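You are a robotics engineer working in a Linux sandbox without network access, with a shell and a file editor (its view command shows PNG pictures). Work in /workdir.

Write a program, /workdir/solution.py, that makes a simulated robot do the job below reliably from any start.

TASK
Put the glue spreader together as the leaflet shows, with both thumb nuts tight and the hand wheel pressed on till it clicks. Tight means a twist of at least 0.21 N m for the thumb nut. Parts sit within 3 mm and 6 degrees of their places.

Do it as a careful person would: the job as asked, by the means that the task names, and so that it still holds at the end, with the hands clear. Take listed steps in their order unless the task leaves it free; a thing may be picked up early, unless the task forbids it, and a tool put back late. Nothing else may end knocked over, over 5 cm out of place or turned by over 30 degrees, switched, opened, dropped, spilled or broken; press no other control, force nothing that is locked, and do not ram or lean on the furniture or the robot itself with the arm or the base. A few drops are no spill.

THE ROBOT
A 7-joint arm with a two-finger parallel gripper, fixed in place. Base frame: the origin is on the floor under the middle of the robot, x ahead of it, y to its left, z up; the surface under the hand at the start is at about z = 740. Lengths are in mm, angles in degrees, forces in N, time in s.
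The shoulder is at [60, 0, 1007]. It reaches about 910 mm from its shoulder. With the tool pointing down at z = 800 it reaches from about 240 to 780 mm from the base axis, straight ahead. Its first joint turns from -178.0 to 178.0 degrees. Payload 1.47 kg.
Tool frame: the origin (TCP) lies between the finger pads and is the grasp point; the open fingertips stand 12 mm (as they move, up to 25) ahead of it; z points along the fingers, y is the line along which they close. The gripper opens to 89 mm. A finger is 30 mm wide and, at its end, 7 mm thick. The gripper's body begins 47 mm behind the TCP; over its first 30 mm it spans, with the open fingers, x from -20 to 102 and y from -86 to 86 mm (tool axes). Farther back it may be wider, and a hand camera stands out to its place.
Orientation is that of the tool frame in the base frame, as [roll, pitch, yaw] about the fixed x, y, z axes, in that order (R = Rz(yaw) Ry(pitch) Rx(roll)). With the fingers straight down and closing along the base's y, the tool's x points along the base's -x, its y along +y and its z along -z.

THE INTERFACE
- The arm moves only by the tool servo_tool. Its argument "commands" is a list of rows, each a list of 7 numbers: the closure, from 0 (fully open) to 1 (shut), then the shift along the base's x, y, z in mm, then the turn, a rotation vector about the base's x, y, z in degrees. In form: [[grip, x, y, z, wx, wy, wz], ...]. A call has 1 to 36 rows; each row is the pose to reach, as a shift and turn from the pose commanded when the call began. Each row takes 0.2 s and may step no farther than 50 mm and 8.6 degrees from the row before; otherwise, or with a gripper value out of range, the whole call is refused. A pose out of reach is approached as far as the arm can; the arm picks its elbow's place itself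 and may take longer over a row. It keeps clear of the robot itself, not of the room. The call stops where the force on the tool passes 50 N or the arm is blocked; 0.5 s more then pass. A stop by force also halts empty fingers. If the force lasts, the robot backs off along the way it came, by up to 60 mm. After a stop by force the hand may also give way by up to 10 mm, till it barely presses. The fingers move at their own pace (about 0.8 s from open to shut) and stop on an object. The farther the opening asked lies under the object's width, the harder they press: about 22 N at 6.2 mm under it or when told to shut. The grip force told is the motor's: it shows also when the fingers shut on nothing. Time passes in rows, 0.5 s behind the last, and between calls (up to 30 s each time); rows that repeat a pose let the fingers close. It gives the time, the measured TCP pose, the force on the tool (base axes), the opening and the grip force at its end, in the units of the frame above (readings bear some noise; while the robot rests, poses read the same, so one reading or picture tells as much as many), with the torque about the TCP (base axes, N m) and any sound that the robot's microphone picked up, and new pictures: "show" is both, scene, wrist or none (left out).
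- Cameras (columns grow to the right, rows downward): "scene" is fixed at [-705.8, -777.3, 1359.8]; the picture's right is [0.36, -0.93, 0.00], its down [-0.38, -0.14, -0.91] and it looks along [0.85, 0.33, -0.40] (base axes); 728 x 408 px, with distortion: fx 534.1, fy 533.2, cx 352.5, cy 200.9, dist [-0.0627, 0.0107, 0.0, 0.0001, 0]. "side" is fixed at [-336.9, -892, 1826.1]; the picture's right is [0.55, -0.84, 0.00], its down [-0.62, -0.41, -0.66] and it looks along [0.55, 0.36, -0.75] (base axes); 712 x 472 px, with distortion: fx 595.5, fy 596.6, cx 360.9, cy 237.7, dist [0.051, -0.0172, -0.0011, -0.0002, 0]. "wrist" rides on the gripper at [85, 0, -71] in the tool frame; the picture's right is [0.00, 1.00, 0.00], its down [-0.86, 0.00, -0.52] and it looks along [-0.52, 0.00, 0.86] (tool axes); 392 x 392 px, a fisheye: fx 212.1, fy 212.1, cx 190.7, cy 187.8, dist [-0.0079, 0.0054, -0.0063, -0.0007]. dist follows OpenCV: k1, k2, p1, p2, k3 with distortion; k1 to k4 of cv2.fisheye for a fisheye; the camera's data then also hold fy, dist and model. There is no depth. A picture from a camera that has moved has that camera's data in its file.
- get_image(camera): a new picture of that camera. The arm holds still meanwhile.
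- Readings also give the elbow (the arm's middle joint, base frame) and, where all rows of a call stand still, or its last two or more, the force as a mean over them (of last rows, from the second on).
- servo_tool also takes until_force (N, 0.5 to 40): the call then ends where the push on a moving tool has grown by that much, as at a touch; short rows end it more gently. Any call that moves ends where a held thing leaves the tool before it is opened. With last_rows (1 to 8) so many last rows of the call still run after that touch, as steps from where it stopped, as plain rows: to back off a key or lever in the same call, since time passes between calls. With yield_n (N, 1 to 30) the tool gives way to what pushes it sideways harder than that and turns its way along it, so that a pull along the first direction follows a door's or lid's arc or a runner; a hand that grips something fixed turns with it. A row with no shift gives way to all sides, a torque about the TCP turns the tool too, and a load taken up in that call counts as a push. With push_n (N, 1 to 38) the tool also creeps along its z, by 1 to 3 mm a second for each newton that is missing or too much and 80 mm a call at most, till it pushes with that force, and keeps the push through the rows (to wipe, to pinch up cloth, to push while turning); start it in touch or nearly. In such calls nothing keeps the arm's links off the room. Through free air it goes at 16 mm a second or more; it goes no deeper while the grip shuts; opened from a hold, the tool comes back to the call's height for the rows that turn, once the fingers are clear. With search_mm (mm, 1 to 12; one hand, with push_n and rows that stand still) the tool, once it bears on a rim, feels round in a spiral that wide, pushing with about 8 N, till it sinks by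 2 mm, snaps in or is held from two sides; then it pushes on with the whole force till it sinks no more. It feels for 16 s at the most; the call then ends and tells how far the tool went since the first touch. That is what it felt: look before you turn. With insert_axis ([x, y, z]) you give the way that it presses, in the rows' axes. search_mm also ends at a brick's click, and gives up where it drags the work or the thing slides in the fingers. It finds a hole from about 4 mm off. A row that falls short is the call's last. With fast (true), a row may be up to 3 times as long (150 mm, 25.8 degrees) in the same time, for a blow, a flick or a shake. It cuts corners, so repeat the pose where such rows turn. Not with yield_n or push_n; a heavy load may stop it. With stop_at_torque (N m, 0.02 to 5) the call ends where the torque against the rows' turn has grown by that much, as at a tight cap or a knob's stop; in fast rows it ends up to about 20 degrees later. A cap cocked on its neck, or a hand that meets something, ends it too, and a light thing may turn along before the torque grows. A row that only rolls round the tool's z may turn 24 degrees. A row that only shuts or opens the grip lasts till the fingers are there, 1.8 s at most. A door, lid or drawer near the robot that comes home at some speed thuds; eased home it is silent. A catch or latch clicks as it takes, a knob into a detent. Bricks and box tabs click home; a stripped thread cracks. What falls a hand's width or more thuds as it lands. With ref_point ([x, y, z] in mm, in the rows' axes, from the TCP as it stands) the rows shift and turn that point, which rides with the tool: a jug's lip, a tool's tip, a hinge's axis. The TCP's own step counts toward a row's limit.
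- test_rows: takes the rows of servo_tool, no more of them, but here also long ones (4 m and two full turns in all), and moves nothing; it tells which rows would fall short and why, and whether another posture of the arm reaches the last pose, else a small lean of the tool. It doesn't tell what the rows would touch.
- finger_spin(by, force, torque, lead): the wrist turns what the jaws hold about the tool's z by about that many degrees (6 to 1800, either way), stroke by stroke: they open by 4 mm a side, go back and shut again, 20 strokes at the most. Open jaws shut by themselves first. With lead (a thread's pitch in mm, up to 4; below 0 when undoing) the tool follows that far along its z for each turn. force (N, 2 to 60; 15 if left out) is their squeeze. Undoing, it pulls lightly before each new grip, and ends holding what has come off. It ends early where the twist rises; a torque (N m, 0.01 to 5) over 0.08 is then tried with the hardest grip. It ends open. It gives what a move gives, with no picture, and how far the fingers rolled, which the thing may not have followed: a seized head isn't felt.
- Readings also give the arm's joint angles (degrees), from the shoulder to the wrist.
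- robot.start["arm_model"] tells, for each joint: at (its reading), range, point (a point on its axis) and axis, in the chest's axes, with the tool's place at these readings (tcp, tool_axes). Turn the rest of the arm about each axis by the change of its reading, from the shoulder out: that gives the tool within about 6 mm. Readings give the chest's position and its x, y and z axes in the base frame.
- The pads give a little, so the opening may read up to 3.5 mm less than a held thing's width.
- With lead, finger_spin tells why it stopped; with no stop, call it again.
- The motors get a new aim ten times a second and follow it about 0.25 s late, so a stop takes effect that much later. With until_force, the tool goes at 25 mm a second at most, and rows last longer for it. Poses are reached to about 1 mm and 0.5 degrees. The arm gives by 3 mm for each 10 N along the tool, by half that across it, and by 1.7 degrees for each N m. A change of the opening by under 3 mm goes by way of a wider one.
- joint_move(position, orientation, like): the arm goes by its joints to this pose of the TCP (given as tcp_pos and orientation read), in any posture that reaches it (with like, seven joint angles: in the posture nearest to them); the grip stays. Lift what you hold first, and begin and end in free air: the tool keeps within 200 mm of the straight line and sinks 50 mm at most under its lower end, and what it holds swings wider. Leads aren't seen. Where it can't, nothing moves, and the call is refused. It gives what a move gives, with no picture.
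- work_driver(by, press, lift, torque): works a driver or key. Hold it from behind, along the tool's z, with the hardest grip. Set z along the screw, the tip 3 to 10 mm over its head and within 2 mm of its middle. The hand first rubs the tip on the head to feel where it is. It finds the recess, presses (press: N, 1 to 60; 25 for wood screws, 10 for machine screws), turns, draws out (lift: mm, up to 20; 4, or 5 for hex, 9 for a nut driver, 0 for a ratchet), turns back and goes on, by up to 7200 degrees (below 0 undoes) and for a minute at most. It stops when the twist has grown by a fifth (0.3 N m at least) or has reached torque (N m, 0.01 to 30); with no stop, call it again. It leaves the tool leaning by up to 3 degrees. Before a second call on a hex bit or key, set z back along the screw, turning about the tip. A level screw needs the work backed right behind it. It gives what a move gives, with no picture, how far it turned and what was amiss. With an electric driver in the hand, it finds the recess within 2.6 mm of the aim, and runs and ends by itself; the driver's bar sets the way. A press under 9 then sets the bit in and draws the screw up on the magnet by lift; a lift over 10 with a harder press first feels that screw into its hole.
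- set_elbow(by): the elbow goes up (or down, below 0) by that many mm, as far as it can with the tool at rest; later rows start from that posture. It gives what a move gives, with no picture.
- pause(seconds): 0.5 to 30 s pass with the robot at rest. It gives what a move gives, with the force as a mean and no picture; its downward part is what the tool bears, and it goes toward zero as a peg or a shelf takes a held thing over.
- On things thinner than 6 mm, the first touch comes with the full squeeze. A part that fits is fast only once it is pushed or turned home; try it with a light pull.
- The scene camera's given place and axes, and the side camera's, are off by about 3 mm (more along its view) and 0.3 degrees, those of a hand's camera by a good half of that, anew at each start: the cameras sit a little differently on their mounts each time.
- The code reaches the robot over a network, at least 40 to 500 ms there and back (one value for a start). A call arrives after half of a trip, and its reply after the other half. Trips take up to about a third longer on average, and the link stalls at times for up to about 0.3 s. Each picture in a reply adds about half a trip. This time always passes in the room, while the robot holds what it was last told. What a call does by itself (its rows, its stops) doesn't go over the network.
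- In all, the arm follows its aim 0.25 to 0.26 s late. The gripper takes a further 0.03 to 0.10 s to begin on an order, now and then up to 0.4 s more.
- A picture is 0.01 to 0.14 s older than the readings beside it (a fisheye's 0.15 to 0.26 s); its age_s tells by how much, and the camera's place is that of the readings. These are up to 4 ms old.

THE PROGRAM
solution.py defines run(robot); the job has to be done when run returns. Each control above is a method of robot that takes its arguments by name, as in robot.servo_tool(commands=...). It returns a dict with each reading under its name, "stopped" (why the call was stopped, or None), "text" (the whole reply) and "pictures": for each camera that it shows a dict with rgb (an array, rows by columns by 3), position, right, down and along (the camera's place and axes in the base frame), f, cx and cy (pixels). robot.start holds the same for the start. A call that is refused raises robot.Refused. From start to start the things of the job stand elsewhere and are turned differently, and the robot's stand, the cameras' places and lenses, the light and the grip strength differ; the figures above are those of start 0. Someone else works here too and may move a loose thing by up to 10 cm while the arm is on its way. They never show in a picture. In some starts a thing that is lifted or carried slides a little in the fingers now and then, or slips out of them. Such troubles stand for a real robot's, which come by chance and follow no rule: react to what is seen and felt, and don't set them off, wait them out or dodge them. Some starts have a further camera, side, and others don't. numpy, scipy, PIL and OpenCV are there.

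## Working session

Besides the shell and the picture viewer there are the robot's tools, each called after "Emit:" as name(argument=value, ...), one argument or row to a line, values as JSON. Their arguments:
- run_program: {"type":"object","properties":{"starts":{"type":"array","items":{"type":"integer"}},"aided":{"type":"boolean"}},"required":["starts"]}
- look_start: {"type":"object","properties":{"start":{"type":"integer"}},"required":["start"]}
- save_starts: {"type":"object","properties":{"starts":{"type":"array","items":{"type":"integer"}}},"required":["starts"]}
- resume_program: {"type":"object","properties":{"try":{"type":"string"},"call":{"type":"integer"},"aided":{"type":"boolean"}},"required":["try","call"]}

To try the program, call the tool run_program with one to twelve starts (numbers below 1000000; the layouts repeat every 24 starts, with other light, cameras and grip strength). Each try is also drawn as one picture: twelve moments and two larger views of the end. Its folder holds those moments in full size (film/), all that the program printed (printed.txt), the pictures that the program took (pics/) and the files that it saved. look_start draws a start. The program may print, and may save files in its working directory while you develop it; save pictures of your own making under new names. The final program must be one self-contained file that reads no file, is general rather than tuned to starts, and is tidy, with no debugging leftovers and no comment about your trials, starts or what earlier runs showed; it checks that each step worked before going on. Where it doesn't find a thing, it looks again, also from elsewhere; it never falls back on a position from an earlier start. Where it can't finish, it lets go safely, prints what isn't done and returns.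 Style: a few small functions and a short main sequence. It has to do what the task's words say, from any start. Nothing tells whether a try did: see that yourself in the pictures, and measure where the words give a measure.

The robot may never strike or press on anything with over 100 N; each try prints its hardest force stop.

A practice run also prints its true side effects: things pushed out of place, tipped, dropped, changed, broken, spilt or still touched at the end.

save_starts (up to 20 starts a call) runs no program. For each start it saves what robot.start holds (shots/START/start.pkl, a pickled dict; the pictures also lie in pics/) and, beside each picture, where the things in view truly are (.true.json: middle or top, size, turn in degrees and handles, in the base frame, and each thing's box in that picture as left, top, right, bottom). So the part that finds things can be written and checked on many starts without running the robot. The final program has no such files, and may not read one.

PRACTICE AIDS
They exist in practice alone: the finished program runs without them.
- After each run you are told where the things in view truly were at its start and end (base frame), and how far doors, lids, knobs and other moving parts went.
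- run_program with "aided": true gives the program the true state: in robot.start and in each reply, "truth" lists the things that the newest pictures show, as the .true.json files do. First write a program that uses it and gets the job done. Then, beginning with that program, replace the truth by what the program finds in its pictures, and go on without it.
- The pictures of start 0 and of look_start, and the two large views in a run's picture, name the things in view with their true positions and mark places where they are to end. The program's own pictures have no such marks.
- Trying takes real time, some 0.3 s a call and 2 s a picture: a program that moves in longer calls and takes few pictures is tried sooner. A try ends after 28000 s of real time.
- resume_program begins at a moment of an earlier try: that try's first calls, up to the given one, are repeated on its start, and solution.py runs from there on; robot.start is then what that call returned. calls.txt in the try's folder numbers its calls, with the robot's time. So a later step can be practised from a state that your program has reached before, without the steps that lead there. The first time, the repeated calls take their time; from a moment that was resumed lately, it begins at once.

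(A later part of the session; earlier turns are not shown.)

```bash
cd /workdir && cat src/40_vision.py src/45_find.py src/50_arm.py
```

```text
# ---------------------------------------------------------------- seeing

# Ranges of log(red / green), log(blue / green) and log(green), each counted from the bench's own.
COLOURS = {"green": ((-9, -0.65), (-0.1, 1.2), (-9, 9)), "yellow": ((-0.25, 0.8), (-9, -0.4), (-9, 9)),
           "red": ((0.8, 9), (-0.2, 9), (-9, 9)), "pale": ((-0.8, 0.1), (0.3, 1.3), (-1.6, 9)),
           "dark": ((-0.62, 0.2), (0.25, 1.3), (-9, -0.5)), "wood": ((-0.15, 0.5), (-0.4, 0.25), (-9, 9)),
           "white": ((-0.8, 0.1), (0.3, 1.3), (0.2, 9))}
ON_BENCH = np.array([50, 50, 0.02, 0.01, 0.01, 30])  # how far a fit may shift (mm) and turn (degrees) a thing
Mask = namedtuple("Mask", "patches sizes centres")  # patches: a number for each pixel, 0 for other colours, -1 if hidden


class View:
    """One picture of the hand's fisheye camera."""

    def __init__(self, picture, tool, opening):
        self.light = (picture["rgb"].astype(np.float32) / 255) ** 2.2
        logs = np.log(cv2.GaussianBlur(self.light, (0, 0), 0.8) + 0.002)
        self.tint = logs[..., [0, 2, 1]] - logs[..., 1:2] * (1, 1, 0)
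        axes = np.array([picture[k] for k in ("right", "down", "along")], float).T
        self.told = self.eye = pose(picture["position"], Rotation.from_matrix(axes).as_matrix())
        self.focal, self.centre = np.array([[picture["f"], picture["fy"]], [picture["cx"], picture["cy"]]], float)
        self.bend = [*picture["dist"][::-1], 1]
        self.tool, self.size = tool, np.array(self.light.shape[1::-1])
        self.pixels = np.dstack(np.meshgrid(*map(np.arange, self.size)))
        far = self.eye[:3, 3] + 300 * self.rays(self.pixels[1::3, 1::3])
        hand = hand_shape(round(opening)).hides(apply(inv(tool), self.eye[:3, 3]), apply(inv(tool), far.reshape(-1, 3)))
        hand = cv2.resize(hand.reshape(far.shape[:2]).astype(np.uint8), self.size, interpolation=cv2.INTER_NEAREST)
        self.open = (norm(self.pixels - self.centre) < self.focal[0]) & (cv2.dilate(hand, np.ones((7, 7))) == 0)
        self.opening = opening

    def project(self, points):
        local = apply(inv(self.eye), points)
        off_axis = norm(local[..., :2]) + 1e-9
        angle = np.minimum(np.arctan2(off_axis, local[..., 2]), 1.35)
        return self.centre + self.focal * local[..., :2] * (angle * np.polyval(self.bend, angle ** 2) / off_axis)[..., None]

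    def rays(self, pixels):
        flat = (np.asarray(pixels, float) - self.centre) / self.focal
        bent = angle = norm(flat) + 1e-9
        for _ in range(3):
            angle = bent / np.polyval(self.bend, np.minimum(angle, 1.1) ** 2)
        return np.concatenate([flat * (np.sin(angle) / bent)[..., None], np.cos(angle)[..., None]], -1) @ self.eye[:3, :3].T

    def on_level(self, pixels, height):
        rays = self.rays(pixels)
        return self.eye[:3, 3] + rays * ((height - self.eye[2, 3]) / np.minimum(rays[..., 2:], -0.05))

    def coloured(self, colour, bench_tint):
        low, high = np.array(COLOURS[colour]).T + bench_tint
        return ((self.tint > low) & (self.tint < high)).all(-1)

    def outline(self, shape, T):
        """The pixels that a shape covers."""
        mask = np.zeros(self.size[::-1], np.uint8)
        for solid in shape.solids:
            corners = np.round(16 * self.project(apply(T, solid.skin))).astype(np.int32)
            cv2.fillConvexPoly(mask, cv2.convexHull(corners), 1, shift=4)
        return mask > 0

    def edge_offsets(self, pixels, normals, reach):
        """How far along each normal the nearest strong edge lies, and its contrast."""
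        steps = np.arange(-reach - 1, reach + 1.01, 0.5)
        across = pixels[:, None] + steps[:, None] * normals[:, None]
        lines = [(across + k * normals[:, None, ::-1] * (1, -1)).astype(np.float32) for k in (-1, 0, 1)]
        profile = sum(cv2.remap(self.light, q[..., 0], q[..., 1], cv2.INTER_CUBIC) for q in lines) / 3
        slope, steps = norm(profile[:, 2:] - profile[:, :-2]), steps[1:-1]
        peaks = (slope[:, 1:-1] >= slope[:, 2:]) & (slope[:, 1:-1] > slope[:, :-2])
        merit = peaks * slope[:, 1:-1] * np.exp(-(steps[1:-1] / reach) ** 2)
        row, best = np.arange(len(pixels)), merit.argmax(1) + 1
        before, at, after = (slope[row, best + k] for k in (-1, 0, 1))
        offsets = steps[best] + np.clip(0.25 * (before - after) / (before - 2 * at + after - 1e-9), -0.25, 0.25)
        return offsets, (merit.max(1) > 0) * 0.6 * at / (norm(profile[row, best + 1]) + 0.02) ** 0.55

    def edges(self, shape, T, covers, reach):
        """A shape's visible edge points, with pixel offset, weight, and pixels gained per mm of shift."""
        eye = self.eye[:3, 3]
        shown = shape.seen_from(apply(inv(T), eye))
        pixels = self.project(apply(T, shape.points[shown]))
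        shown = shown[(norm(pixels - self.centre) < self.focal[0]) & ((pixels > 5) & (pixels < self.size - 6)).all(1)]
        for cover, at in [(hand_shape(round(self.opening)), self.tool), *covers]:
            shown = shown[~cover.hides(apply(inv(at), eye), apply(inv(at) @ T, shape.points[shown]))]
        points = apply(T, shape.points[shown])
        if not len(points):
            return points, np.zeros(0), np.zeros(0), points
        pixels = self.project(points)
        flow = np.stack([self.project(points + 0.1 * axis) - pixels for axis in (X, Y, Z)], 1) / 0.1
        normals = unit(np.einsum("ni,nij->nj", shape.tangents[shown] @ T[:3, :3].T, flow))[:, ::-1] * (1, -1)
        offsets, contrast = self.edge_offsets(pixels, normals, reach)
        return points, offsets, np.clip((contrast - 0.008) / 0.04, 0, 1), np.einsum("nij,nj->ni", flow, normals)


def twist_rows(points, gain, T):
    """How the offsets change as the points shift and turn with the axes T."""
    return np.c_[gain @ T[:3, :3], np.radians(np.cross(points - T[:3, 3], gain)) @ T[:3, :3]]


def robust_solve(rows, offsets, weights, freedom, tolerance, so_far=0):
    """The step that best explains the offsets, given how free each unknown is and how far it has gone."""
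    step, weights = np.zeros(rows.shape[1]), weights * min(1, 150 / (weights.sum() + 1))
    for _ in range(6):
        weighted = rows.T * weights / (1 + ((offsets - rows @ step) / tolerance) ** 2)
        step = np.linalg.solve(weighted @ rows + np.diag(freedom ** -2.0), weighted @ offsets - so_far / freedom ** 2)
    return step


def fit(views, shape, T, covers=(), freedom=ON_BENCH, axes=np.eye(3), reaches=(5, 3, 2, 1.5)):
    """Lay a shape's edges on the pictures; returns its pose and the share of edges that match."""
    so_far = np.zeros(6)
    for reach in reaches:
        points, offsets, weights, gain = map(np.concatenate, zip(*(v.edges(shape, T, covers, reach) for v in views)))
        if len(points) < 12:
            return T, 0.0
        pivot = pose(apply(T, shape.middle), axes)
        rows = twist_rows(points, gain, pivot)
        step = robust_solve(rows, offsets, weights, freedom, max(0.3, reach / 5), so_far)
        T, so_far = pivot @ pose(step[:3], step[3:]) @ inv(pivot) @ T, so_far + step
    return T, float(np.mean(weights * np.exp(-((offsets - rows @ step) / 0.7) ** 2)))


def fit_mount(views, shape, T, covers):
    """Fit the camera's seat on the hand along with the pose of a thing seen from several sides."""
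    mount = inv(views[0].told) @ views[0].eye
    for reach in (5, 4, 3, 2, 2, 1.5):
        parts = []
        for view in views:
            view.eye = view.told @ mount
            points, offsets, weights, gain = view.edges(shape, T, covers, reach)
            parts.append((np.c_[twist_rows(points, gain, T), -twist_rows(points, gain, view.eye)], offsets, weights))
        freedom = np.r_[50, 50, 0.01, 0.01, 0.01, 30, [10] * 3, [2] * 3]
        step = robust_solve(*map(np.concatenate, zip(*parts)), freedom, max(0.3, reach / 5))
        T, mount = T @ pose(step[:3], step[3:6]), mount @ pose(step[6:9], step[9:])
    return T, mount


def blobs(view, mask, height, least):
    """Where the patches of a mask lie if they are at this height, largest first."""
    points = view.on_level(mask.centres[1:], height)
    areas = mask.sizes[1:] * (norm(points - view.eye[:3, 3]) / view.focal[0]) ** 2
    return [points[i] for i in np.argsort(-areas) if areas[i] > least]


def slide_outline(view, evidence, shape, T, reach):
    """Shift a pose so that its outline holds the most evidence and its surround the least."""
    inside = view.outline(shape, T).astype(np.uint8)
    surround = cv2.dilate(inside, np.ones((7, 7))) - inside
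    left, top, width, height = cv2.boundingRect(inside + surround)
    if inside.sum() < 20 or not surround.any():
        return T, 0.0
    template = (inside / inside.sum() - 0.7 * surround / surround.sum())[top:top + height, left:left + width]
    window = np.pad(evidence, reach)[top:top + height + 2 * reach, left:left + width + 2 * reach]
    _, score, _, shift = cv2.minMaxLoc(cv2.matchTemplate(window, template.astype(np.float32), cv2.TM_CCORR))
    middle = apply(T, shape.middle)
    return shifted(T, view.on_level(view.project(middle) + shift - reach, middle[2]) - middle), score


def agreement(views, masks, shape, T):
    """How well a pose's outlines match the colour patches that they lie on, from 0 to 1."""
    total, weights = 0, 3
    for view, mask in zip(views, masks):
        under = mask.patches[view.outline(shape, T)]
        visible, hits = (under >= 0).sum(), under[under > 0]
        total += np.sqrt(visible) * len(hits) / (visible + mask.sizes[np.unique(hits)].sum() - len(hits) + 1)
        weights += np.sqrt(visible)
    return total / weights


def climb(views, masks, shape, T, shifts=(X, Y), turns=(Z,)):
    """Shift and turn a pose for as long as it agrees better."""
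    best, step = agreement(views, masks, shape, T), shape.radius / 6
    while step > 2.5:
        moves = [shifted(T, s * step * axis) for s in SIDES for axis in shifts]
        moves += [turned(T, axis * np.degrees(s * step / shape.radius), apply(T, shape.middle)) for s in SIDES for axis in turns]
        scores = [agreement(views, masks, shape, move) for move in moves]
        if max(scores) > best + 0.002:
            best, T = max(scores), moves[np.argmax(scores)]
        else:
            step /= 2
    return T


def search(views, masks, shape, rests, covers, allowed):
    """Every pose in which the pictures may show a shape, as (score, pose), the best first."""
    found, tried, sides = [], [], np.sort(2 * shape.half)
    seeds = [(norm(view.project(point) - view.centre), point, view, mask) for view, mask in zip(views, masks)
             for point in blobs(view, mask, apply(rests[0], shape.middle)[2], 0.07 * sides[1] * sides[2])]
    for _, point, view, mask in sorted(seeds, key=lambda seed: seed[0]):
        if not allowed(point) or sum(weight for weight, p in tried if norm(p - point) < shape.radius) >= 3:
            continue
        reach = int(4 + 0.5 * shape.radius * view.focal[0] / norm(point - view.eye[:3, 3]))
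        evidence = np.float32(np.where(mask.patches < 0, 0.3, mask.patches > 0))
        starts = [shifted(rest, (point - apply(rest, shape.middle)) * (1, 1, 0)) for rest in rests]
        tries = sorted((slide_outline(view, evidence, shape, T, reach) for T in starts), key=lambda t: -t[1])
        nearest = sorted(views, key=lambda v: norm(v.project(point) - v.centre))[:3]
        best = 0
        for T, rough in tries[:4]:
            if rough > max(0.3, tries[0][1] - 0.12):
                T, match = fit(nearest, shape, climb(views, masks, shape, T), covers, reaches=(7, 5, 3, 2, 1.5))
                found.append((match * agreement(views, masks, shape, T), T))
                best = max(best, found[-1][0])
        tried.append((3 if best > 0.3 else 1, point))
    return sorted(found, key=lambda f: -f[0])


# ---------------------------------------------------------------- the arm

SHOULDER = np.array([60.0, 0.0, 1007.0])
HAND_DOWN = np.diag([1.0, -1.0, -1.0])  # fingers down, camera on the far side
FULL_OPENING = 89.0


class Trouble(Exception):
    """A step did not go as planned."""


def to_polar(T):
    """A tool pose as seen from the shoulder: azimuth, radius, height, two leans and roll."""
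    offset = T[:3, 3] - SHOULDER
    azimuth = bearing_of(offset)
    R = rot(-Z * azimuth) @ T[:3, :3] @ HAND_DOWN
    lean = unit(np.cross(Z, R[:, 2])) * angle_between(Z, R[:, 2])
    return np.array([azimuth, norm(offset[:2]), T[2, 3], lean[0], -lean[1], bearing_of(rot(-lean) @ R[:, 0])])


def from_polar(azimuth, radius, height, lean_left=0, lean_out=0, roll=0):
    position = SHOULDER * (1, 1, 0) + radius * heading(azimuth) + Z * height
    return pose(position, rot(Z * azimuth) @ rot((lean_left, -lean_out, 0)) @ rot(Z * roll) @ HAND_DOWN)


def wrist_of(T):
    """Where the wrist is when the arm is stretched, for one tool pose or many."""
    flange, along = T[..., :3, 3] - 247 * T[..., :3, 2], T[..., :3, 2]
    inward = SHOULDER - flange
    return flange + 76 * unit(inward - along * (inward * along).sum(-1, keepdims=True))


def spare_reach(T):
    """How much farther the arm could stretch at this tool pose."""
    return 648 - norm(wrist_of(T) - SHOULDER)


def pulled_in(T, radius=np.inf):
    """A tool pose moved toward the shoulder till it is within this radius and within reach."""
    outward = (T[:3, 3] - SHOULDER) * (1, 1, 0)
    T = shifted(T, -unit(outward) * max(0, norm(outward) - radius))
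    for _ in range(5):
        T = shifted(T, -unit(outward) * max(0, 8 - spare_reach(T)))
    return T


def between(a, b, share):
    turn = rot_vector(b[:3, :3] @ a[:3, :3].T)
    return turned(shifted(a, share * (b[:3, 3] - a[:3, 3])), share * turn)


class Arm:
    def __init__(self, robot):
        self.robot, self.closure = robot, 0.0
        self.note(robot.start)

    def note(self, reply, aim=None):
        """Take in the readings; the measured pose scatters round the commanded one, which rows count from."""
        self.reply, self.width = reply, reply["width"]
        self.pose = pose(reply["tcp_pos"], Rotation.from_euler("xyz", reply["orientation"], True).as_matrix())
        if aim is not None and "on the row's line" in (reply["stopped"] or ""):
            way = (aim - self.aim)[:3, 3]
            self.aim = between(self.aim, aim, np.clip((self.pose - self.aim)[:3, 3] @ way / (way @ way + 1e-9), 0, 1))
        else:
            self.aim = self.pose if aim is None or reply["stopped"] else between(aim, self.pose, 0.15)
        return reply

    def follow(self, poses, **options):
        """Run through the poses; returns why the arm stopped early, if it did."""
        for first in range(0, len(poses), 36):
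            chunk = poses[first:first + 36]
            rows = [[self.closure, *(T - self.aim)[:3, 3], *rot_vector(T[:3, :3] @ self.aim[:3, :3].T)] for T in chunk]
            if self.note(self.robot.servo_tool(commands=np.array(rows).tolist(), **options), chunk[-1])["stopped"]:
                return self.reply["stopped"]
        return None

    def along(self, way, step, **options):
        """Follow way(0..1), easing in and out, in rows of at most `step` mm."""
        marks = [way(s) for s in np.linspace(0, 1, 7)]
        rows = 6 * max(max(norm(b[:3, 3] - a[:3, 3]) / step, norm(rot_vector(b[:3, :3] @ a[:3, :3].T)) / 7.5)
                       for a, b in zip(marks, marks[1:]))
        pace = np.r_[0.3, 0.6, np.ones(int(rows)), 0.6, 0.3] if rows > 1 else np.ones(1)
        return self.follow([way(s) for s in np.cumsum(pace) / pace.sum()], **options)

    def line(self, target, step=25, **options):
        start = self.aim
        return self.along(lambda s: between(start, target, s), step, **options)

    def swing(self, target, step, raised):
        """Move on an arc round the shoulder, each pose raised as needed, without winding the wrist past its stop."""
        start, end = to_polar(self.aim), to_polar(target)
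        if abs(start[5]) > 120 and start[5] * self.reply["joint angles"][6] > 0:
            start[5] -= 360 * np.sign(start[5])
        if abs(end[5]) > 174 and end[5] * start[5] < 0:
            end[5] -= 360 * np.sign(end[5])
        return self.along(lambda s: raised(from_polar(*(start + s * (end - start)))), step)

    def force_at(self, target):
        """The mean force on the tool once it rests at a pose close by."""
        self.follow([target] * 5)
        return np.array(self.reply.get("mean force", self.reply["contact_force"]))

    def set_opening(self, opening):
        self.closure = float(np.clip(1 - opening / FULL_OPENING, 0, 1))
        self.follow([self.aim])

    def unwind(self, target):
        """Go by the joints into the plain posture with the elbow up."""
        azimuth, _, _, _, lean, roll = to_polar(target)
        angles = Rotation.from_matrix(target[:3, :3]).as_euler("xyz", True)
        self.note(self.robot.joint_move(position=target[:3, 3].tolist(), orientation=angles.tolist(),
                                        like=[azimuth, 10, 0, 90, 0, 80 - lean, -roll]), target)
```

```bash
cd /workdir && cat src/60_cell.py src/70_plan.py
```

```text
# ---------------------------------------------------------------- the work place

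CLEAR = BENCH + STUD_TOP + 28  # height at which hand and load pass over everything but the leaflet
NEAR = 630  # radius within which they pass the leaflet


class Thing:
    def __init__(self, name, T):
        self.name, self.shape, self.pose, self.fitted = name, PARTS[name].shape, T, False

    @property
    def middle(self):
        return apply(self.pose, self.shape.middle)


def above(T, load=np.zeros((0, 3))):
    """A tool pose raised till the hand and its load (corners in tool axes) are clear of the frame."""
    lowest = apply(T, np.r_[hand_shape(21).corners, load])[:, 2].min()
    return pulled_in(shifted(T, Z * max(0, CLEAR - lowest)))


def backed_off(T):
    return pulled_in(T @ pose(-45 * Z))


class Cell:
    """The arm, and what is known of the things round it."""

    def __init__(self, robot):
        self.arm, self.things, self.mount = Arm(robot), [], np.eye(4)
        self.frame = self.held = self.grip = self.bench_tint = self.bench = self.bare = None

    def named(self, name):
        return [thing for thing in self.things if thing.name == name]

    def lacks(self, name):
        return len(self.named(name)) < PARTS[name].count

    def others(self, but=None):
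        return [thing for thing in self.things if thing is not but]

    def covers(self, but=None):
        return [(thing.shape, thing.pose) for thing in self.others(but)]

    def on_bench(self, point, margin=0):
        return cv2.pointPolygonTest(self.bench, tuple(map(float, point[:2])), True) > margin

    def check(self, stopped=None):
        """Make sure that a move ran through, and that the part is still in the fingers."""
        if self.held and (self.arm.width < self.grip.width / 2 or "left the tool" in (self.arm.reply["stopped"] or "")):
            thing, self.held = self.held, None
            self.things.remove(thing)
            raise Trouble(f"the {thing.name} slipped out of the fingers")
        if stopped:
            raise Trouble(f"the arm was stopped: {stopped}")

    def move(self, target):
        self.check(self.arm.line(target))

    def touch(self, target, step=5, force=8):
        """Move till the target or a touch; tells whether there was one."""
        stopped = self.arm.line(target, step, until_force=force)
        self.check()
        return bool(stopped)

    def creep(self, target, force=8):
        if self.touch(target, force=force):
            raise Trouble("something is in the way")

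    def travel(self, target):
        """Rise, swing over everything and stop above the target."""
        arm = self.arm
        load = apply(inv(self.grip.tool), self.held.shape.corners) if self.held else np.zeros((0, 3))
        raised, step = functools.partial(above, load=load), 20 if self.held else 40
        line, swing = functools.partial(arm.line, step=step), functools.partial(arm.swing, step=step, raised=raised)
        start, end = raised(arm.pose), raised(target)
        for move, T in ((line, start), (line, pulled_in(start, NEAR)), (swing, pulled_in(end, NEAR)), (line, end)):
            if not np.allclose(T[:3], arm.pose[:3], atol=(0.03, 0.03, 0.03, 3)):
                self.check(move(T))

    def look(self):
        view = View(self.arm.robot.get_image(camera="wrist")["pictures"]["wrist"], self.arm.pose, self.arm.width)
        view.eye = view.told @ self.mount
        if self.held:
            self.held.pose = self.arm.pose @ inv(self.grip.tool)
        return view

    def look_from(self, T):
        self.travel(T)
        return self.look()

    def mask(self, view, name, but=None):
        """The patches of this part's colour, leaving out what the hand and known things hide."""
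        shown, hidden = view.coloured(PARTS[name].colour, self.bench_tint), ~view.open
        for thing in self.others(but):
            if not (thing.name == "rack" and name in IN_RACK):
                alike = thing.name in ("leaflet", "rack") or PARTS[name].colour in ("pale", "dark", PARTS[thing.name].colour)
                hidden = hidden | view.outline(thing.shape, thing.pose) & (alike | ~shown)
        closed = cv2.morphologyEx(np.uint8(shown), cv2.MORPH_CLOSE, np.ones((15, 15) if name == "leaflet" else (3, 3)))
        _, patches, stats, centres = cv2.connectedComponentsWithStats(closed & ~hidden)
        return Mask(np.where(hidden, -1, patches), stats[:, cv2.CC_STAT_AREA], centres)

    def refit(self, thing, views):
        """Fit a known thing anew; returns how well the pictures show it, and its pose."""
        T, match = fit(views, thing.shape, thing.pose, self.covers(thing), reaches=(7, 4, 3, 2, 1.5))
        return match * agreement(views, [self.mask(view, thing.name, thing) for view in views], thing.shape, T), T


# ---------------------------------------------------------------- planning

# pose: where a part lies; way: its way out of there; room: how much wider the fingers open; lean: the most the tool may
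Station = namedtuple("Station", "pose way room cost lean", defaults=[62])
ROOM_TO_GRIP, ROOM_TO_RELEASE = 12, 8


def strain(T, most_lean=62):
    """How awkward tool poses are for the arm."""
    outward = (T[..., :3, 3] - SHOULDER)[..., :2]
    lean, roll = np.degrees(np.arccos(np.clip([-T[..., 2, 2], (unit(outward) * unit(T[..., :2, 0])).sum(-1)], -1, 1)))
    spare = spare_reach(T)
    possible = (spare > 8) & (lean < most_lean) & (norm(outward) > 200) & (norm(outward - 247 * T[..., :2, 2]) > 200)
    return np.where(possible, (lean / 20) ** 2 + (roll / 130) ** 4 + 8 / np.maximum(spare, 8), np.inf)


def trail(*poses):
    """Poses along straight moves without a turn."""
    return np.concatenate([np.linspace(a, b, 2 + int(norm((b - a)[:3, 3]) / 14)) for a, b in zip(poses, poses[1:])])


def blocked(shape, poses, things, margin):
    poses = np.reshape(poses, (-1, 4, 4))
    return ((shape.corners @ poses[:, 2, :3].T + poses[:, 2, 3]).min() < BENCH + min(margin, 1.5)
            or any(collide(shape, poses, t.shape, t.pose, 18 if t.name == "leaflet" else margin) for t in things))


def forearm_blocked(T, things):
    points = np.linspace(wrist_of(T), SHOULDER, 20)[:10]
    return points[0, 2] < BENCH + 65 or any(t.shape.touches(apply(inv(t.pose), points), 60) for t in things)


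def hand_gets_to(T, opening, thing, others):
    """Whether the open hand can come down to this pose round a thing."""
    hand = hand_shape(round(opening))
    if blocked(hand, T, others, 2) or blocked(hand, T, [thing], 1) or forearm_blocked(T, others):
        return False
    back = backed_off(T)
    high = above(back)
    return not (blocked(hand, trail(T, back), [thing], 1) or blocked(hand, trail(T, back, high, pulled_in(high, NEAR)), others, 2))


def is_free(station, name, grip, others):
    """Whether the hand can come to a station empty and leave it with the part, or the other way round."""
    thing, T, hand = Thing(name, station.pose), station.pose @ grip.tool, hand_shape(round(grip.width))
    out = shifted(T, station.way)
    if blocked(hand, T, others, 1.5) or spare_reach(out) < 6 or not hand_gets_to(T, grip.width + station.room, thing, others):
        return False
    high = above(out, apply(inv(grip.tool), thing.shape.corners))
    onward = out, high, pulled_in(high, NEAR)
    return not (blocked(hand, trail(T, *onward), others, 1.5) or blocked(thing.shape, trail(*onward) @ inv(grip.tool), others, -1))


def plan(name, grips, others, *sides):
    """The easiest grip that is free at one station of each side, followed by these stations; or None."""
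    if not all(sides):
        return None
    tools = np.array([grip.tool for grip in grips])
    costs = [np.array([station.cost + strain(station.pose @ tools, station.lean) for station in side]) for side in sides]
    totals = np.array([grip.cost for grip in grips]) + sum(cost.min(0) for cost in costs)
    free = functools.cache(lambda s, k, g: is_free(sides[s][k], name, grips[g], others))
    while totals.min() < np.inf:
        g = totals.argmin()
        chosen = [cost[:, g].argmin() for cost in costs]
        bad = next((s for s, k in enumerate(chosen) if not free(s, k, g)), None)
        if bad is None:
            return grips[g], *(side[k] for side, k in zip(sides, chosen))
        costs[bad][chosen[bad], g] = np.inf
        totals[g] = grips[g].cost + sum(cost[:, g].min() for cost in costs)
    return None


def firm_grips(name):
    return [grip for grip in PARTS[name].grips if grip.cost < LOOSE_GRIP]


def pick_ups(thing):
    on_peg = thing.name == "hand wheel" and thing.middle[2] > BENCH + 40 and abs(thing.pose[2, 0]) < 0.2
    way = 27 * thing.pose[:3, 0] if on_peg else 25 * Z
    return [Station(thing.pose @ twin, way, ROOM_TO_GRIP, 0) for twin in PARTS[thing.name].twins]


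def seats(frame, step):
    """The stations in which a step may leave its part."""
    turns = SPINS if step.name == "hand wheel" else PARTS[step.name].twins
    return [Station(frame @ pose(step.seat + Z * drop) @ turn, frame[:3, :3] @ (step.entry - Z * drop), ROOM_TO_RELEASE, drop / 10, 34)
            for drop in step.drops for turn in turns]


def free_spots(cell, thing, reserved):
    """Three roomy places on the bench within easy reach."""
    room = cell.bare.copy()
    for other in [*cell.others(thing), *reserved]:
        local = apply(inv(other.pose), GRID) - other.shape.middle
        room = np.minimum(room, norm(np.maximum(abs(local) - other.shape.half, 0)))
    merit = np.minimum(room - thing.shape.radius, 90) - abs(norm((GRID - SHOULDER)[..., :2]) - 470) / 4
    merit = np.where(room > thing.shape.radius + 10, merit - norm(GRID - thing.middle) / 20, -np.inf)
    for _ in range(3):
        if merit.max() > -np.inf:
            spot = GRID[np.unravel_index(merit.argmax(), merit.shape)]
            merit[norm(GRID - spot) < 80] = -np.inf
            yield spot * (1, 1, 0)


def parking(cell, thing, reserved):
    """Stations on the bench; the more upright the part, the better."""
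    return [Station(shifted(T, spot), 25 * Z, ROOM_TO_RELEASE, rank + norm(turn) / 4)
            for rank, spot in enumerate(free_spots(cell, thing, reserved))
            for turn in PARTS[thing.name].rests for T in resting(thing.name, turn, range(0, 360, 45))]
```

```bash
cd /workdir && cat src/75_survey.py src/80_hand.py
```

```text
# ---------------------------------------------------------------- finding the things

GRID = np.dstack([*np.mgrid[-300:1200:10, -1200:1200:10], np.full((150, 240), BENCH)])
# viewpoints: azimuth from the frame's, radius, outward lean
SURVEY = [(-26, 430, 15), (-26, 560, 35), (4, 560, 35), (4, 430, 15), (34, 430, 15), (34, 560, 35)]
ELSEWHERE = [(60, 520, 25), (48, 400, 0), (19, 620, 5), (-11, 620, 5), (-40, 400, 0), (-55, 520, 25)]
LOOSE = [name for name in PARTS if name not in ("leaflet", "rack", "frame")]
ANYHOW = np.array([30, 30, 30, 30, 30, 30])


def map_bench(cell, views):
    """Learn the bench's colour, its outline, and how much bare room there is round each point."""
    tints = np.concatenate([view.tint[view.open] for view in views])
    cell.bench_tint = np.median(tints[(tints[:, 0] > 0.2) & (abs(tints[:, 1] + 0.95) < 0.55)], 0)
    votes = sum(cv2.remap(np.float32(view.open * (view.coloured("wood", cell.bench_tint) - 0.5)),
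                          np.float32(view.project(GRID)), None, cv2.INTER_NEAREST) for view in views)
    wood = cv2.medianBlur(np.uint8(votes > 0), 5)
    patches, _ = cv2.findContours(cv2.erode(wood, np.ones((5, 5))), cv2.RETR_EXTERNAL, cv2.CHAIN_APPROX_SIMPLE)
    columns, rows = cv2.convexHull(max(patches, key=cv2.contourArea))[:, 0].T
    cell.bench, cell.bare = np.float32(GRID[rows, columns, :2]), 10 * cv2.distanceTransform(wood, cv2.DIST_L2, 3)


def candidates(cell, name, views, rests, least):
    """Poses in which the views may show a part, the best first, as long as no known thing is there."""
    shape, reach = PARTS[name].shape, 200 if name == "leaflet" else 0
    allowed = lambda p: cell.on_bench(p, -reach) and 150 < norm((p - SHOULDER)[:2]) < 950 + reach
    given = []
    for score, T in search(views, [cell.mask(view, name) for view in views], shape, rests, cell.covers(), allowed):
        middle = apply(T, shape.middle)
        taken = any(collide(shape, T, t.shape, t.pose, -4) or norm(middle - t.middle) < 12 for t in cell.things)
        if score > least and not taken and cell.on_bench(T[:3, 3]) and all(norm(middle - p) > shape.radius for p in given):
            given.append(middle)
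            yield T


def find(cell, name, views, rests, least=0.15):
    if cell.lacks(name):
        for T in candidates(cell, name, views, rests, least):
            if cell.lacks(name):
                cell.things.append(Thing(name, T))


def spot_frame(cell):
    """Turn till a large green patch lies ahead; returns its azimuth."""
    start, views = to_polar(cell.arm.pose)[0], []
    ahead = list(np.clip(start + np.array([0, -35, 35, -70, 70]), -100, 100))
    while ahead and len(views) < 8:
        azimuth = ahead.pop(0)
        views.append(cell.look_from(from_polar(azimuth, 430, 1030, 0, 22)))
        map_bench(cell, views)
        spots = [p for p in blobs(views[-1], cell.mask(views[-1], "frame"), BENCH + 50, 5000) if cell.on_bench(p, -30)]
        if spots:
            ahead.insert(0, bearing_of(spots[0] - SHOULDER))
            if abs(ahead[0] - azimuth) < 15:
                return ahead[0]
    raise Trouble("the frame is not to be seen")


def locate_frame(cell, views):
    """Measure the frame from close by, and with it the camera's seat on the hand; returns the close views."""
    frame = cell.frame or Thing("frame", pose())
    score, T = cell.refit(frame, views) if cell.frame else (0, None)
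    if score < 0.15:
        masks = [cell.mask(view, "frame", frame) for view in views]
        found = search(views, masks, frame.shape, resting("frame", 0 * X, range(0, 360, 12)), [], cell.on_bench)
        if not found:
            raise Trouble("the frame is not to be seen")
        T = found[0][1]
    close = [cell.look_from(from_polar(*to_polar(T)[:2], CLEAR + 25, 0, 0, roll)) for roll in (130, 45, -45, -130)]
    both_ways = [fit(close, frame.shape, T @ way, reaches=(9, 6, 4, 2)) for way in (pose(), pose(-38 * Y, 180 * Z))]
    move_frame(cell, frame, max(both_ways, key=lambda f: f[1])[0])
    T, cell.mount = fit_mount(views + close, frame.shape, frame.pose, [(t.shape, t.pose) for t in cell.things if t.fitted])
    move_frame(cell, frame, T)
    cell.frame, cell.things = frame, [frame, *cell.others(frame)]
    return close


def move_frame(cell, frame, T):
    for thing in cell.things:
        if thing.fitted:
            thing.pose = T @ inv(frame.pose) @ thing.pose
    frame.pose = T


def find_rack(cell, views):
    """The red roller gives the rack's place; which way round it stands shows in the other roller."""
    rests = [shifted(T, 15 * Z) for T in resting("rubber roller", 0 * X, range(0, 180, 12))]
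    for rubber in itertools.islice(candidates(cell, "rubber roller", views, rests, 0.15), 1):
        masks = [cell.mask(view, "grooved roller") for view in views]
        racks = [rubber @ twin @ inv(IN_RACK["rubber roller"]) for twin in HALF_TURNS]
        rack = max(racks, key=lambda T: agreement(views, masks, PARTS["grooved roller"].shape, T @ IN_RACK["grooved roller"]))
        cell.things.append(Thing("rack", rack))
        for thing in [Thing(name, rack @ place) for name, place in IN_RACK.items() if cell.lacks(name)]:
            score, thing.pose = cell.refit(thing, views)
            cell.things += [thing] * int(score > 0.1)


def close_views(cell, point):
    """Pictures of a point from four sides, as near as is safe."""
    azimuth, options = bearing_of(point - SHOULDER), []
    for lean, roll, distance in itertools.product(itertools.product((-20, 0, 20), (0, 20, 45)), (0, 70, -70, 140, -140), (90, 140)):
        T = pose(point, from_polar(azimuth, 0, 0, *lean, roll)[:3, :3]) @ pose(-distance * Z)
        if strain(T) < np.inf and not forearm_blocked(T, cell.things):
            options.append((unit(apply(T, (85, 0, -71)) - point), strain(T) + distance / 10, T))
    views, sides = [], []
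    while options and len(views) < 4:
        novelty = [min([angle_between(side, other) for other in sides], default=0) - cost for side, cost, _ in options]
        side, _, T = options.pop(np.argmax(novelty))
        if not blocked(hand_shape(round(cell.arm.width)), trail(T, above(T), pulled_in(above(T), NEAR)), cell.things, 12):
            cell.travel(T)
            cell.creep(T)
            views.append(cell.look())
            sides.append(side)
    return views


def inspect(cell, name, rough):
    """Settle from close by how a part lies; returns the score and the pose."""
    part, point = PARTS[name], apply(rough, PARTS[name].shape.middle)
    views = close_views(cell, point)
    masks, found = [cell.mask(view, name) for view in views], [(0, rough)]
    for rests in ways_to_lie(name):
        for score, T in search(views, masks, part.shape, rests, cell.covers(), lambda p: norm(p - point) < part.shape.radius + 25)[:1]:
            tilted = climb(views, masks, part.shape, T, (X, Y, Z), (X, Y, Z))
            tilted, match = fit(views, part.shape, tilted, cell.covers(), ANYHOW, reaches=(7, 5, 3, 2, 1.5))
            found += [(score, T), (0.85 * match * agreement(views, masks, part.shape, tilted), tilted)]
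    return max(found, key=lambda f: f[0])


def ways_to_lie(name):
    ways = [resting(name, turn, range(0, 360, 12)) for turn in PARTS[name].rests]
    if name in IN_RACK:
        ways.append([shifted(T, Z * (BENCH + IN_RACK[name][2, 3] - T[2, 3])) for T in ways[0]])
    return ways


def find_astray(cell, name, views):
    """Search for a part that may lie anyhow."""
    for rough in itertools.islice(candidates(cell, name, views, sum(ways_to_lie(name), []), 0.04), 3):
        score, T = inspect(cell, name, rough)
        if score > 0.15:
            cell.things.append(Thing(name, T))
            if name == "hand wheel" and pick_ups(cell.things[-1])[0].way[2] < 10:
                cell.things = [t for t in cell.things if t.name != "rack"] + [Thing("rack", T @ inv(IN_RACK[name]))]
        if not cell.lacks(name):
            return


def take_stock(cell, views, as_laid_out):
    """Find what is not known yet; tells whether all is known now."""
    facing = round(to_polar(cell.frame.pose)[0]) - 90
    find(cell, "leaflet", views, resting("leaflet", 0 * X, range(facing - 72, facing + 73, 12)), 0.1)
    if cell.lacks("rack"):
        find_rack(cell, views)
    for name in LOOSE:
        if not as_laid_out and cell.lacks(name):
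            find_astray(cell, name, views)
        elif name not in IN_RACK:
            find(cell, name, views, resting(name, 0 * X, (0, 18) if name == "thumb nut" else range(0, 180, 12)))
    return not any(map(cell.lacks, PARTS))


def survey(cell):
    """Look the bench over: measure the frame, forget what has gone from its place, and find it."""
    first = cell.frame is None
    azimuth = spot_frame(cell) if first else to_polar(cell.frame.pose)[0]
    usual, further = ([from_polar(azimuth + side, radius, 1020, 0, lean) for side, radius, lean in points]
                      for points in (SURVEY, ELSEWHERE))
    views = [cell.look_from(T) for T in usual]
    map_bench(cell, views)
    close = locate_frame(cell, views)
    for thing in [t for t in cell.things if t.name in LOOSE and not t.fitted]:
        score, thing.pose = cell.refit(thing, views)
        if score < 0.13:
            cell.things.remove(thing)
    if not take_stock(cell, views if first else views + close, first):
        take_stock(cell, views + close + [cell.look_from(T) for T in further if cell.on_bench(T[:3, 3], 110)], False)


# ---------------------------------------------------------------- handling

# how far a fit may shift and turn a held part, in tool axes
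IN_PLACE, SLIPPED = np.array([[0.15, 0.02, 0.05, 0.05, 0.3, 0.05], [0.5, 0.02, 1, 0.05, 4, 0.05]])


def in_sight(view, thing):
    pixels = view.project(apply(thing.pose, thing.shape.corners))
    return np.mean(norm(pixels - view.centre) < 0.85 * view.focal[0]) > 0.7


def measure(cell, thing):
    """Make sure that a loose thing is where it was, and note its exact pose."""
    view = cell.look()
    if in_sight(view, thing):
        score, T = cell.refit(thing, [view])
        if score < 0.12:
            raise Trouble(f"the {thing.name} is not where it was")
        thing.pose = T


def measure_held(cell):
    """Note how the part sits in the fingers, in which it may have slid or swung; returns the view."""
    view, thing, tool = cell.look(), cell.held, cell.arm.pose
    best, match = fit([view], thing.shape, thing.pose, (), IN_PLACE, tool[:3, :3], (3, 2, 1.5))
    match, pads = match + 0.04, apply(tool, Z * (tip_reach(cell.grip.width) - 8))
    for slide, swing in itertools.product((0, 4, 10), (0, 8, -8, 16, -16)):
        start = shifted(turned(thing.pose, tool[:3, 1] * swing, pads), -slide * Z)
        T, other = fit([view], thing.shape, start, (), SLIPPED, tool[:3, :3], (7, 5, 3, 2, 1.5))
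        if other > match + 0.03:
            best, match = T, other
    if match < 0.18:
        raise Trouble(f"the {thing.name} has shifted in the fingers")
    thing.pose, cell.grip = best, cell.grip._replace(tool=inv(best) @ tool)
    return view


def grasp(cell, thing, grip, twin):
    """Come down on a thing, looking twice on the way, and close the fingers."""
    arm, tool, cell.grip = cell.arm, twin @ grip.tool, grip
    cell.travel(backed_off(thing.pose @ tool))
    measure(cell, thing)
    arm.set_opening(grip.width + ROOM_TO_GRIP)
    cell.creep(backed_off(thing.pose @ tool))
    if thing is not cell.frame:
        measure(cell, thing)
    cell.creep(thing.pose @ tool)
    arm.set_opening(0)
    if not -4.5 < arm.width - grip.width < 3:
        raise Trouble(f"the fingers did not close on the {thing.name}")


def pick(cell, thing, grip, station):
    twin = inv(thing.pose) @ station.pose
    grasp(cell, thing, grip, twin)
    in_hand = inv(cell.arm.pose) @ thing.pose @ twin
    cell.held, cell.grip = thing, grip._replace(tool=inv(pose(inv(grip.tool)[:3, 3] * Y + in_hand[:3, 3] * (X + Z), inv(grip.tool)[:3, :3])))
    cell.creep(shifted(cell.arm.aim, station.way), 20)
    measure_held(cell)


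def release(cell):
    arm = cell.arm
    if cell.held:
        cell.held.pose, cell.held = arm.pose @ inv(cell.grip.tool), None
    arm.set_opening(max(arm.width, cell.grip.width) + ROOM_TO_RELEASE)
    cell.creep(backed_off(arm.pose))


def set_down(cell, reserved=()):
    """Lower the held part onto a free spot of the bench till it touches, and let go."""
    thing = cell.held
    found = plan(thing.name, [cell.grip], cell.others(thing), parking(cell, thing, reserved))
    spot = next(free_spots(cell, thing, reserved), thing.middle)
    target = found[1].pose @ cell.grip.tool if found else from_polar(*to_polar(pose(spot))[:2], BENCH + 25)
    cell.travel(target)
    if not cell.touch(shifted(target, 15 * Z), force=5):
        cell.touch(shifted(target, -3 * Z), 1.3, 3)
    release(cell)
    if found and norm((thing.pose - found[1].pose)[:3, 3]) < 5:
        thing.pose = found[1].pose


def feel_in(cell, seat, slack, taps):
    """Push the held part toward its seat; where it catches, go the way it is pushed, or else try round about."""
    arm, outward, target = cell.arm, unit(seat.way), seat.pose @ cell.grip.tool
    across, idle = np.linalg.svd([outward])[2][1:], arm.force_at(arm.aim)
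    left, least, tap, drift = norm(seat.way), np.inf, 0, np.zeros(2)
    offset = drift
    while tap < taps:
        beside = shifted(target, offset @ across)
        cell.move(shifted(beside, outward * min(norm(seat.way), left + 2.5)))
        cell.touch(beside, 1.3, 5)
        left = outward @ (arm.pose - target)[:3, 3]
        if left < slack:
            return True
        push = across @ (arm.force_at(shifted(arm.aim, -1.5 * outward)) - idle)
        tap, least, drift = (0, left, offset) if left < least - 3 else (tap + 1, least, drift)
        if norm(push) > 1.2:
            offset = drift = np.clip(offset + unit(push) * min(0.4 + 0.15 * norm(push), 1), -3, 3)
        else:
            offset = drift + 0.5 * np.sqrt(tap) * heading(137.5 * tap)[:2]
    cell.creep(shifted(arm.aim, seat.way - outward * left), 20)
    return False


def get_clear(cell):
    """End whatever the hand was doing: it ends empty, high up and in the plain posture."""
    arm = cell.arm
    if cell.held:
        cell.touch(above(arm.pose, apply(inv(cell.grip.tool), cell.held.shape.corners)), force=20)
        set_down(cell)
    elif above(arm.pose)[2, 3] > arm.pose[2, 3] + 10:
        arm.set_opening(max(arm.width, cell.grip.width + ROOM_TO_RELEASE if cell.grip else 0))
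        cell.touch(backed_off(arm.pose), force=12)
        cell.touch(above(arm.pose), force=12)
    rest = from_polar(to_polar(arm.pose)[0], 430, 1030, 0, 22)
    cell.travel(rest)
    arm.set_opening(FULL_OPENING)
    arm.unwind(rest)
```

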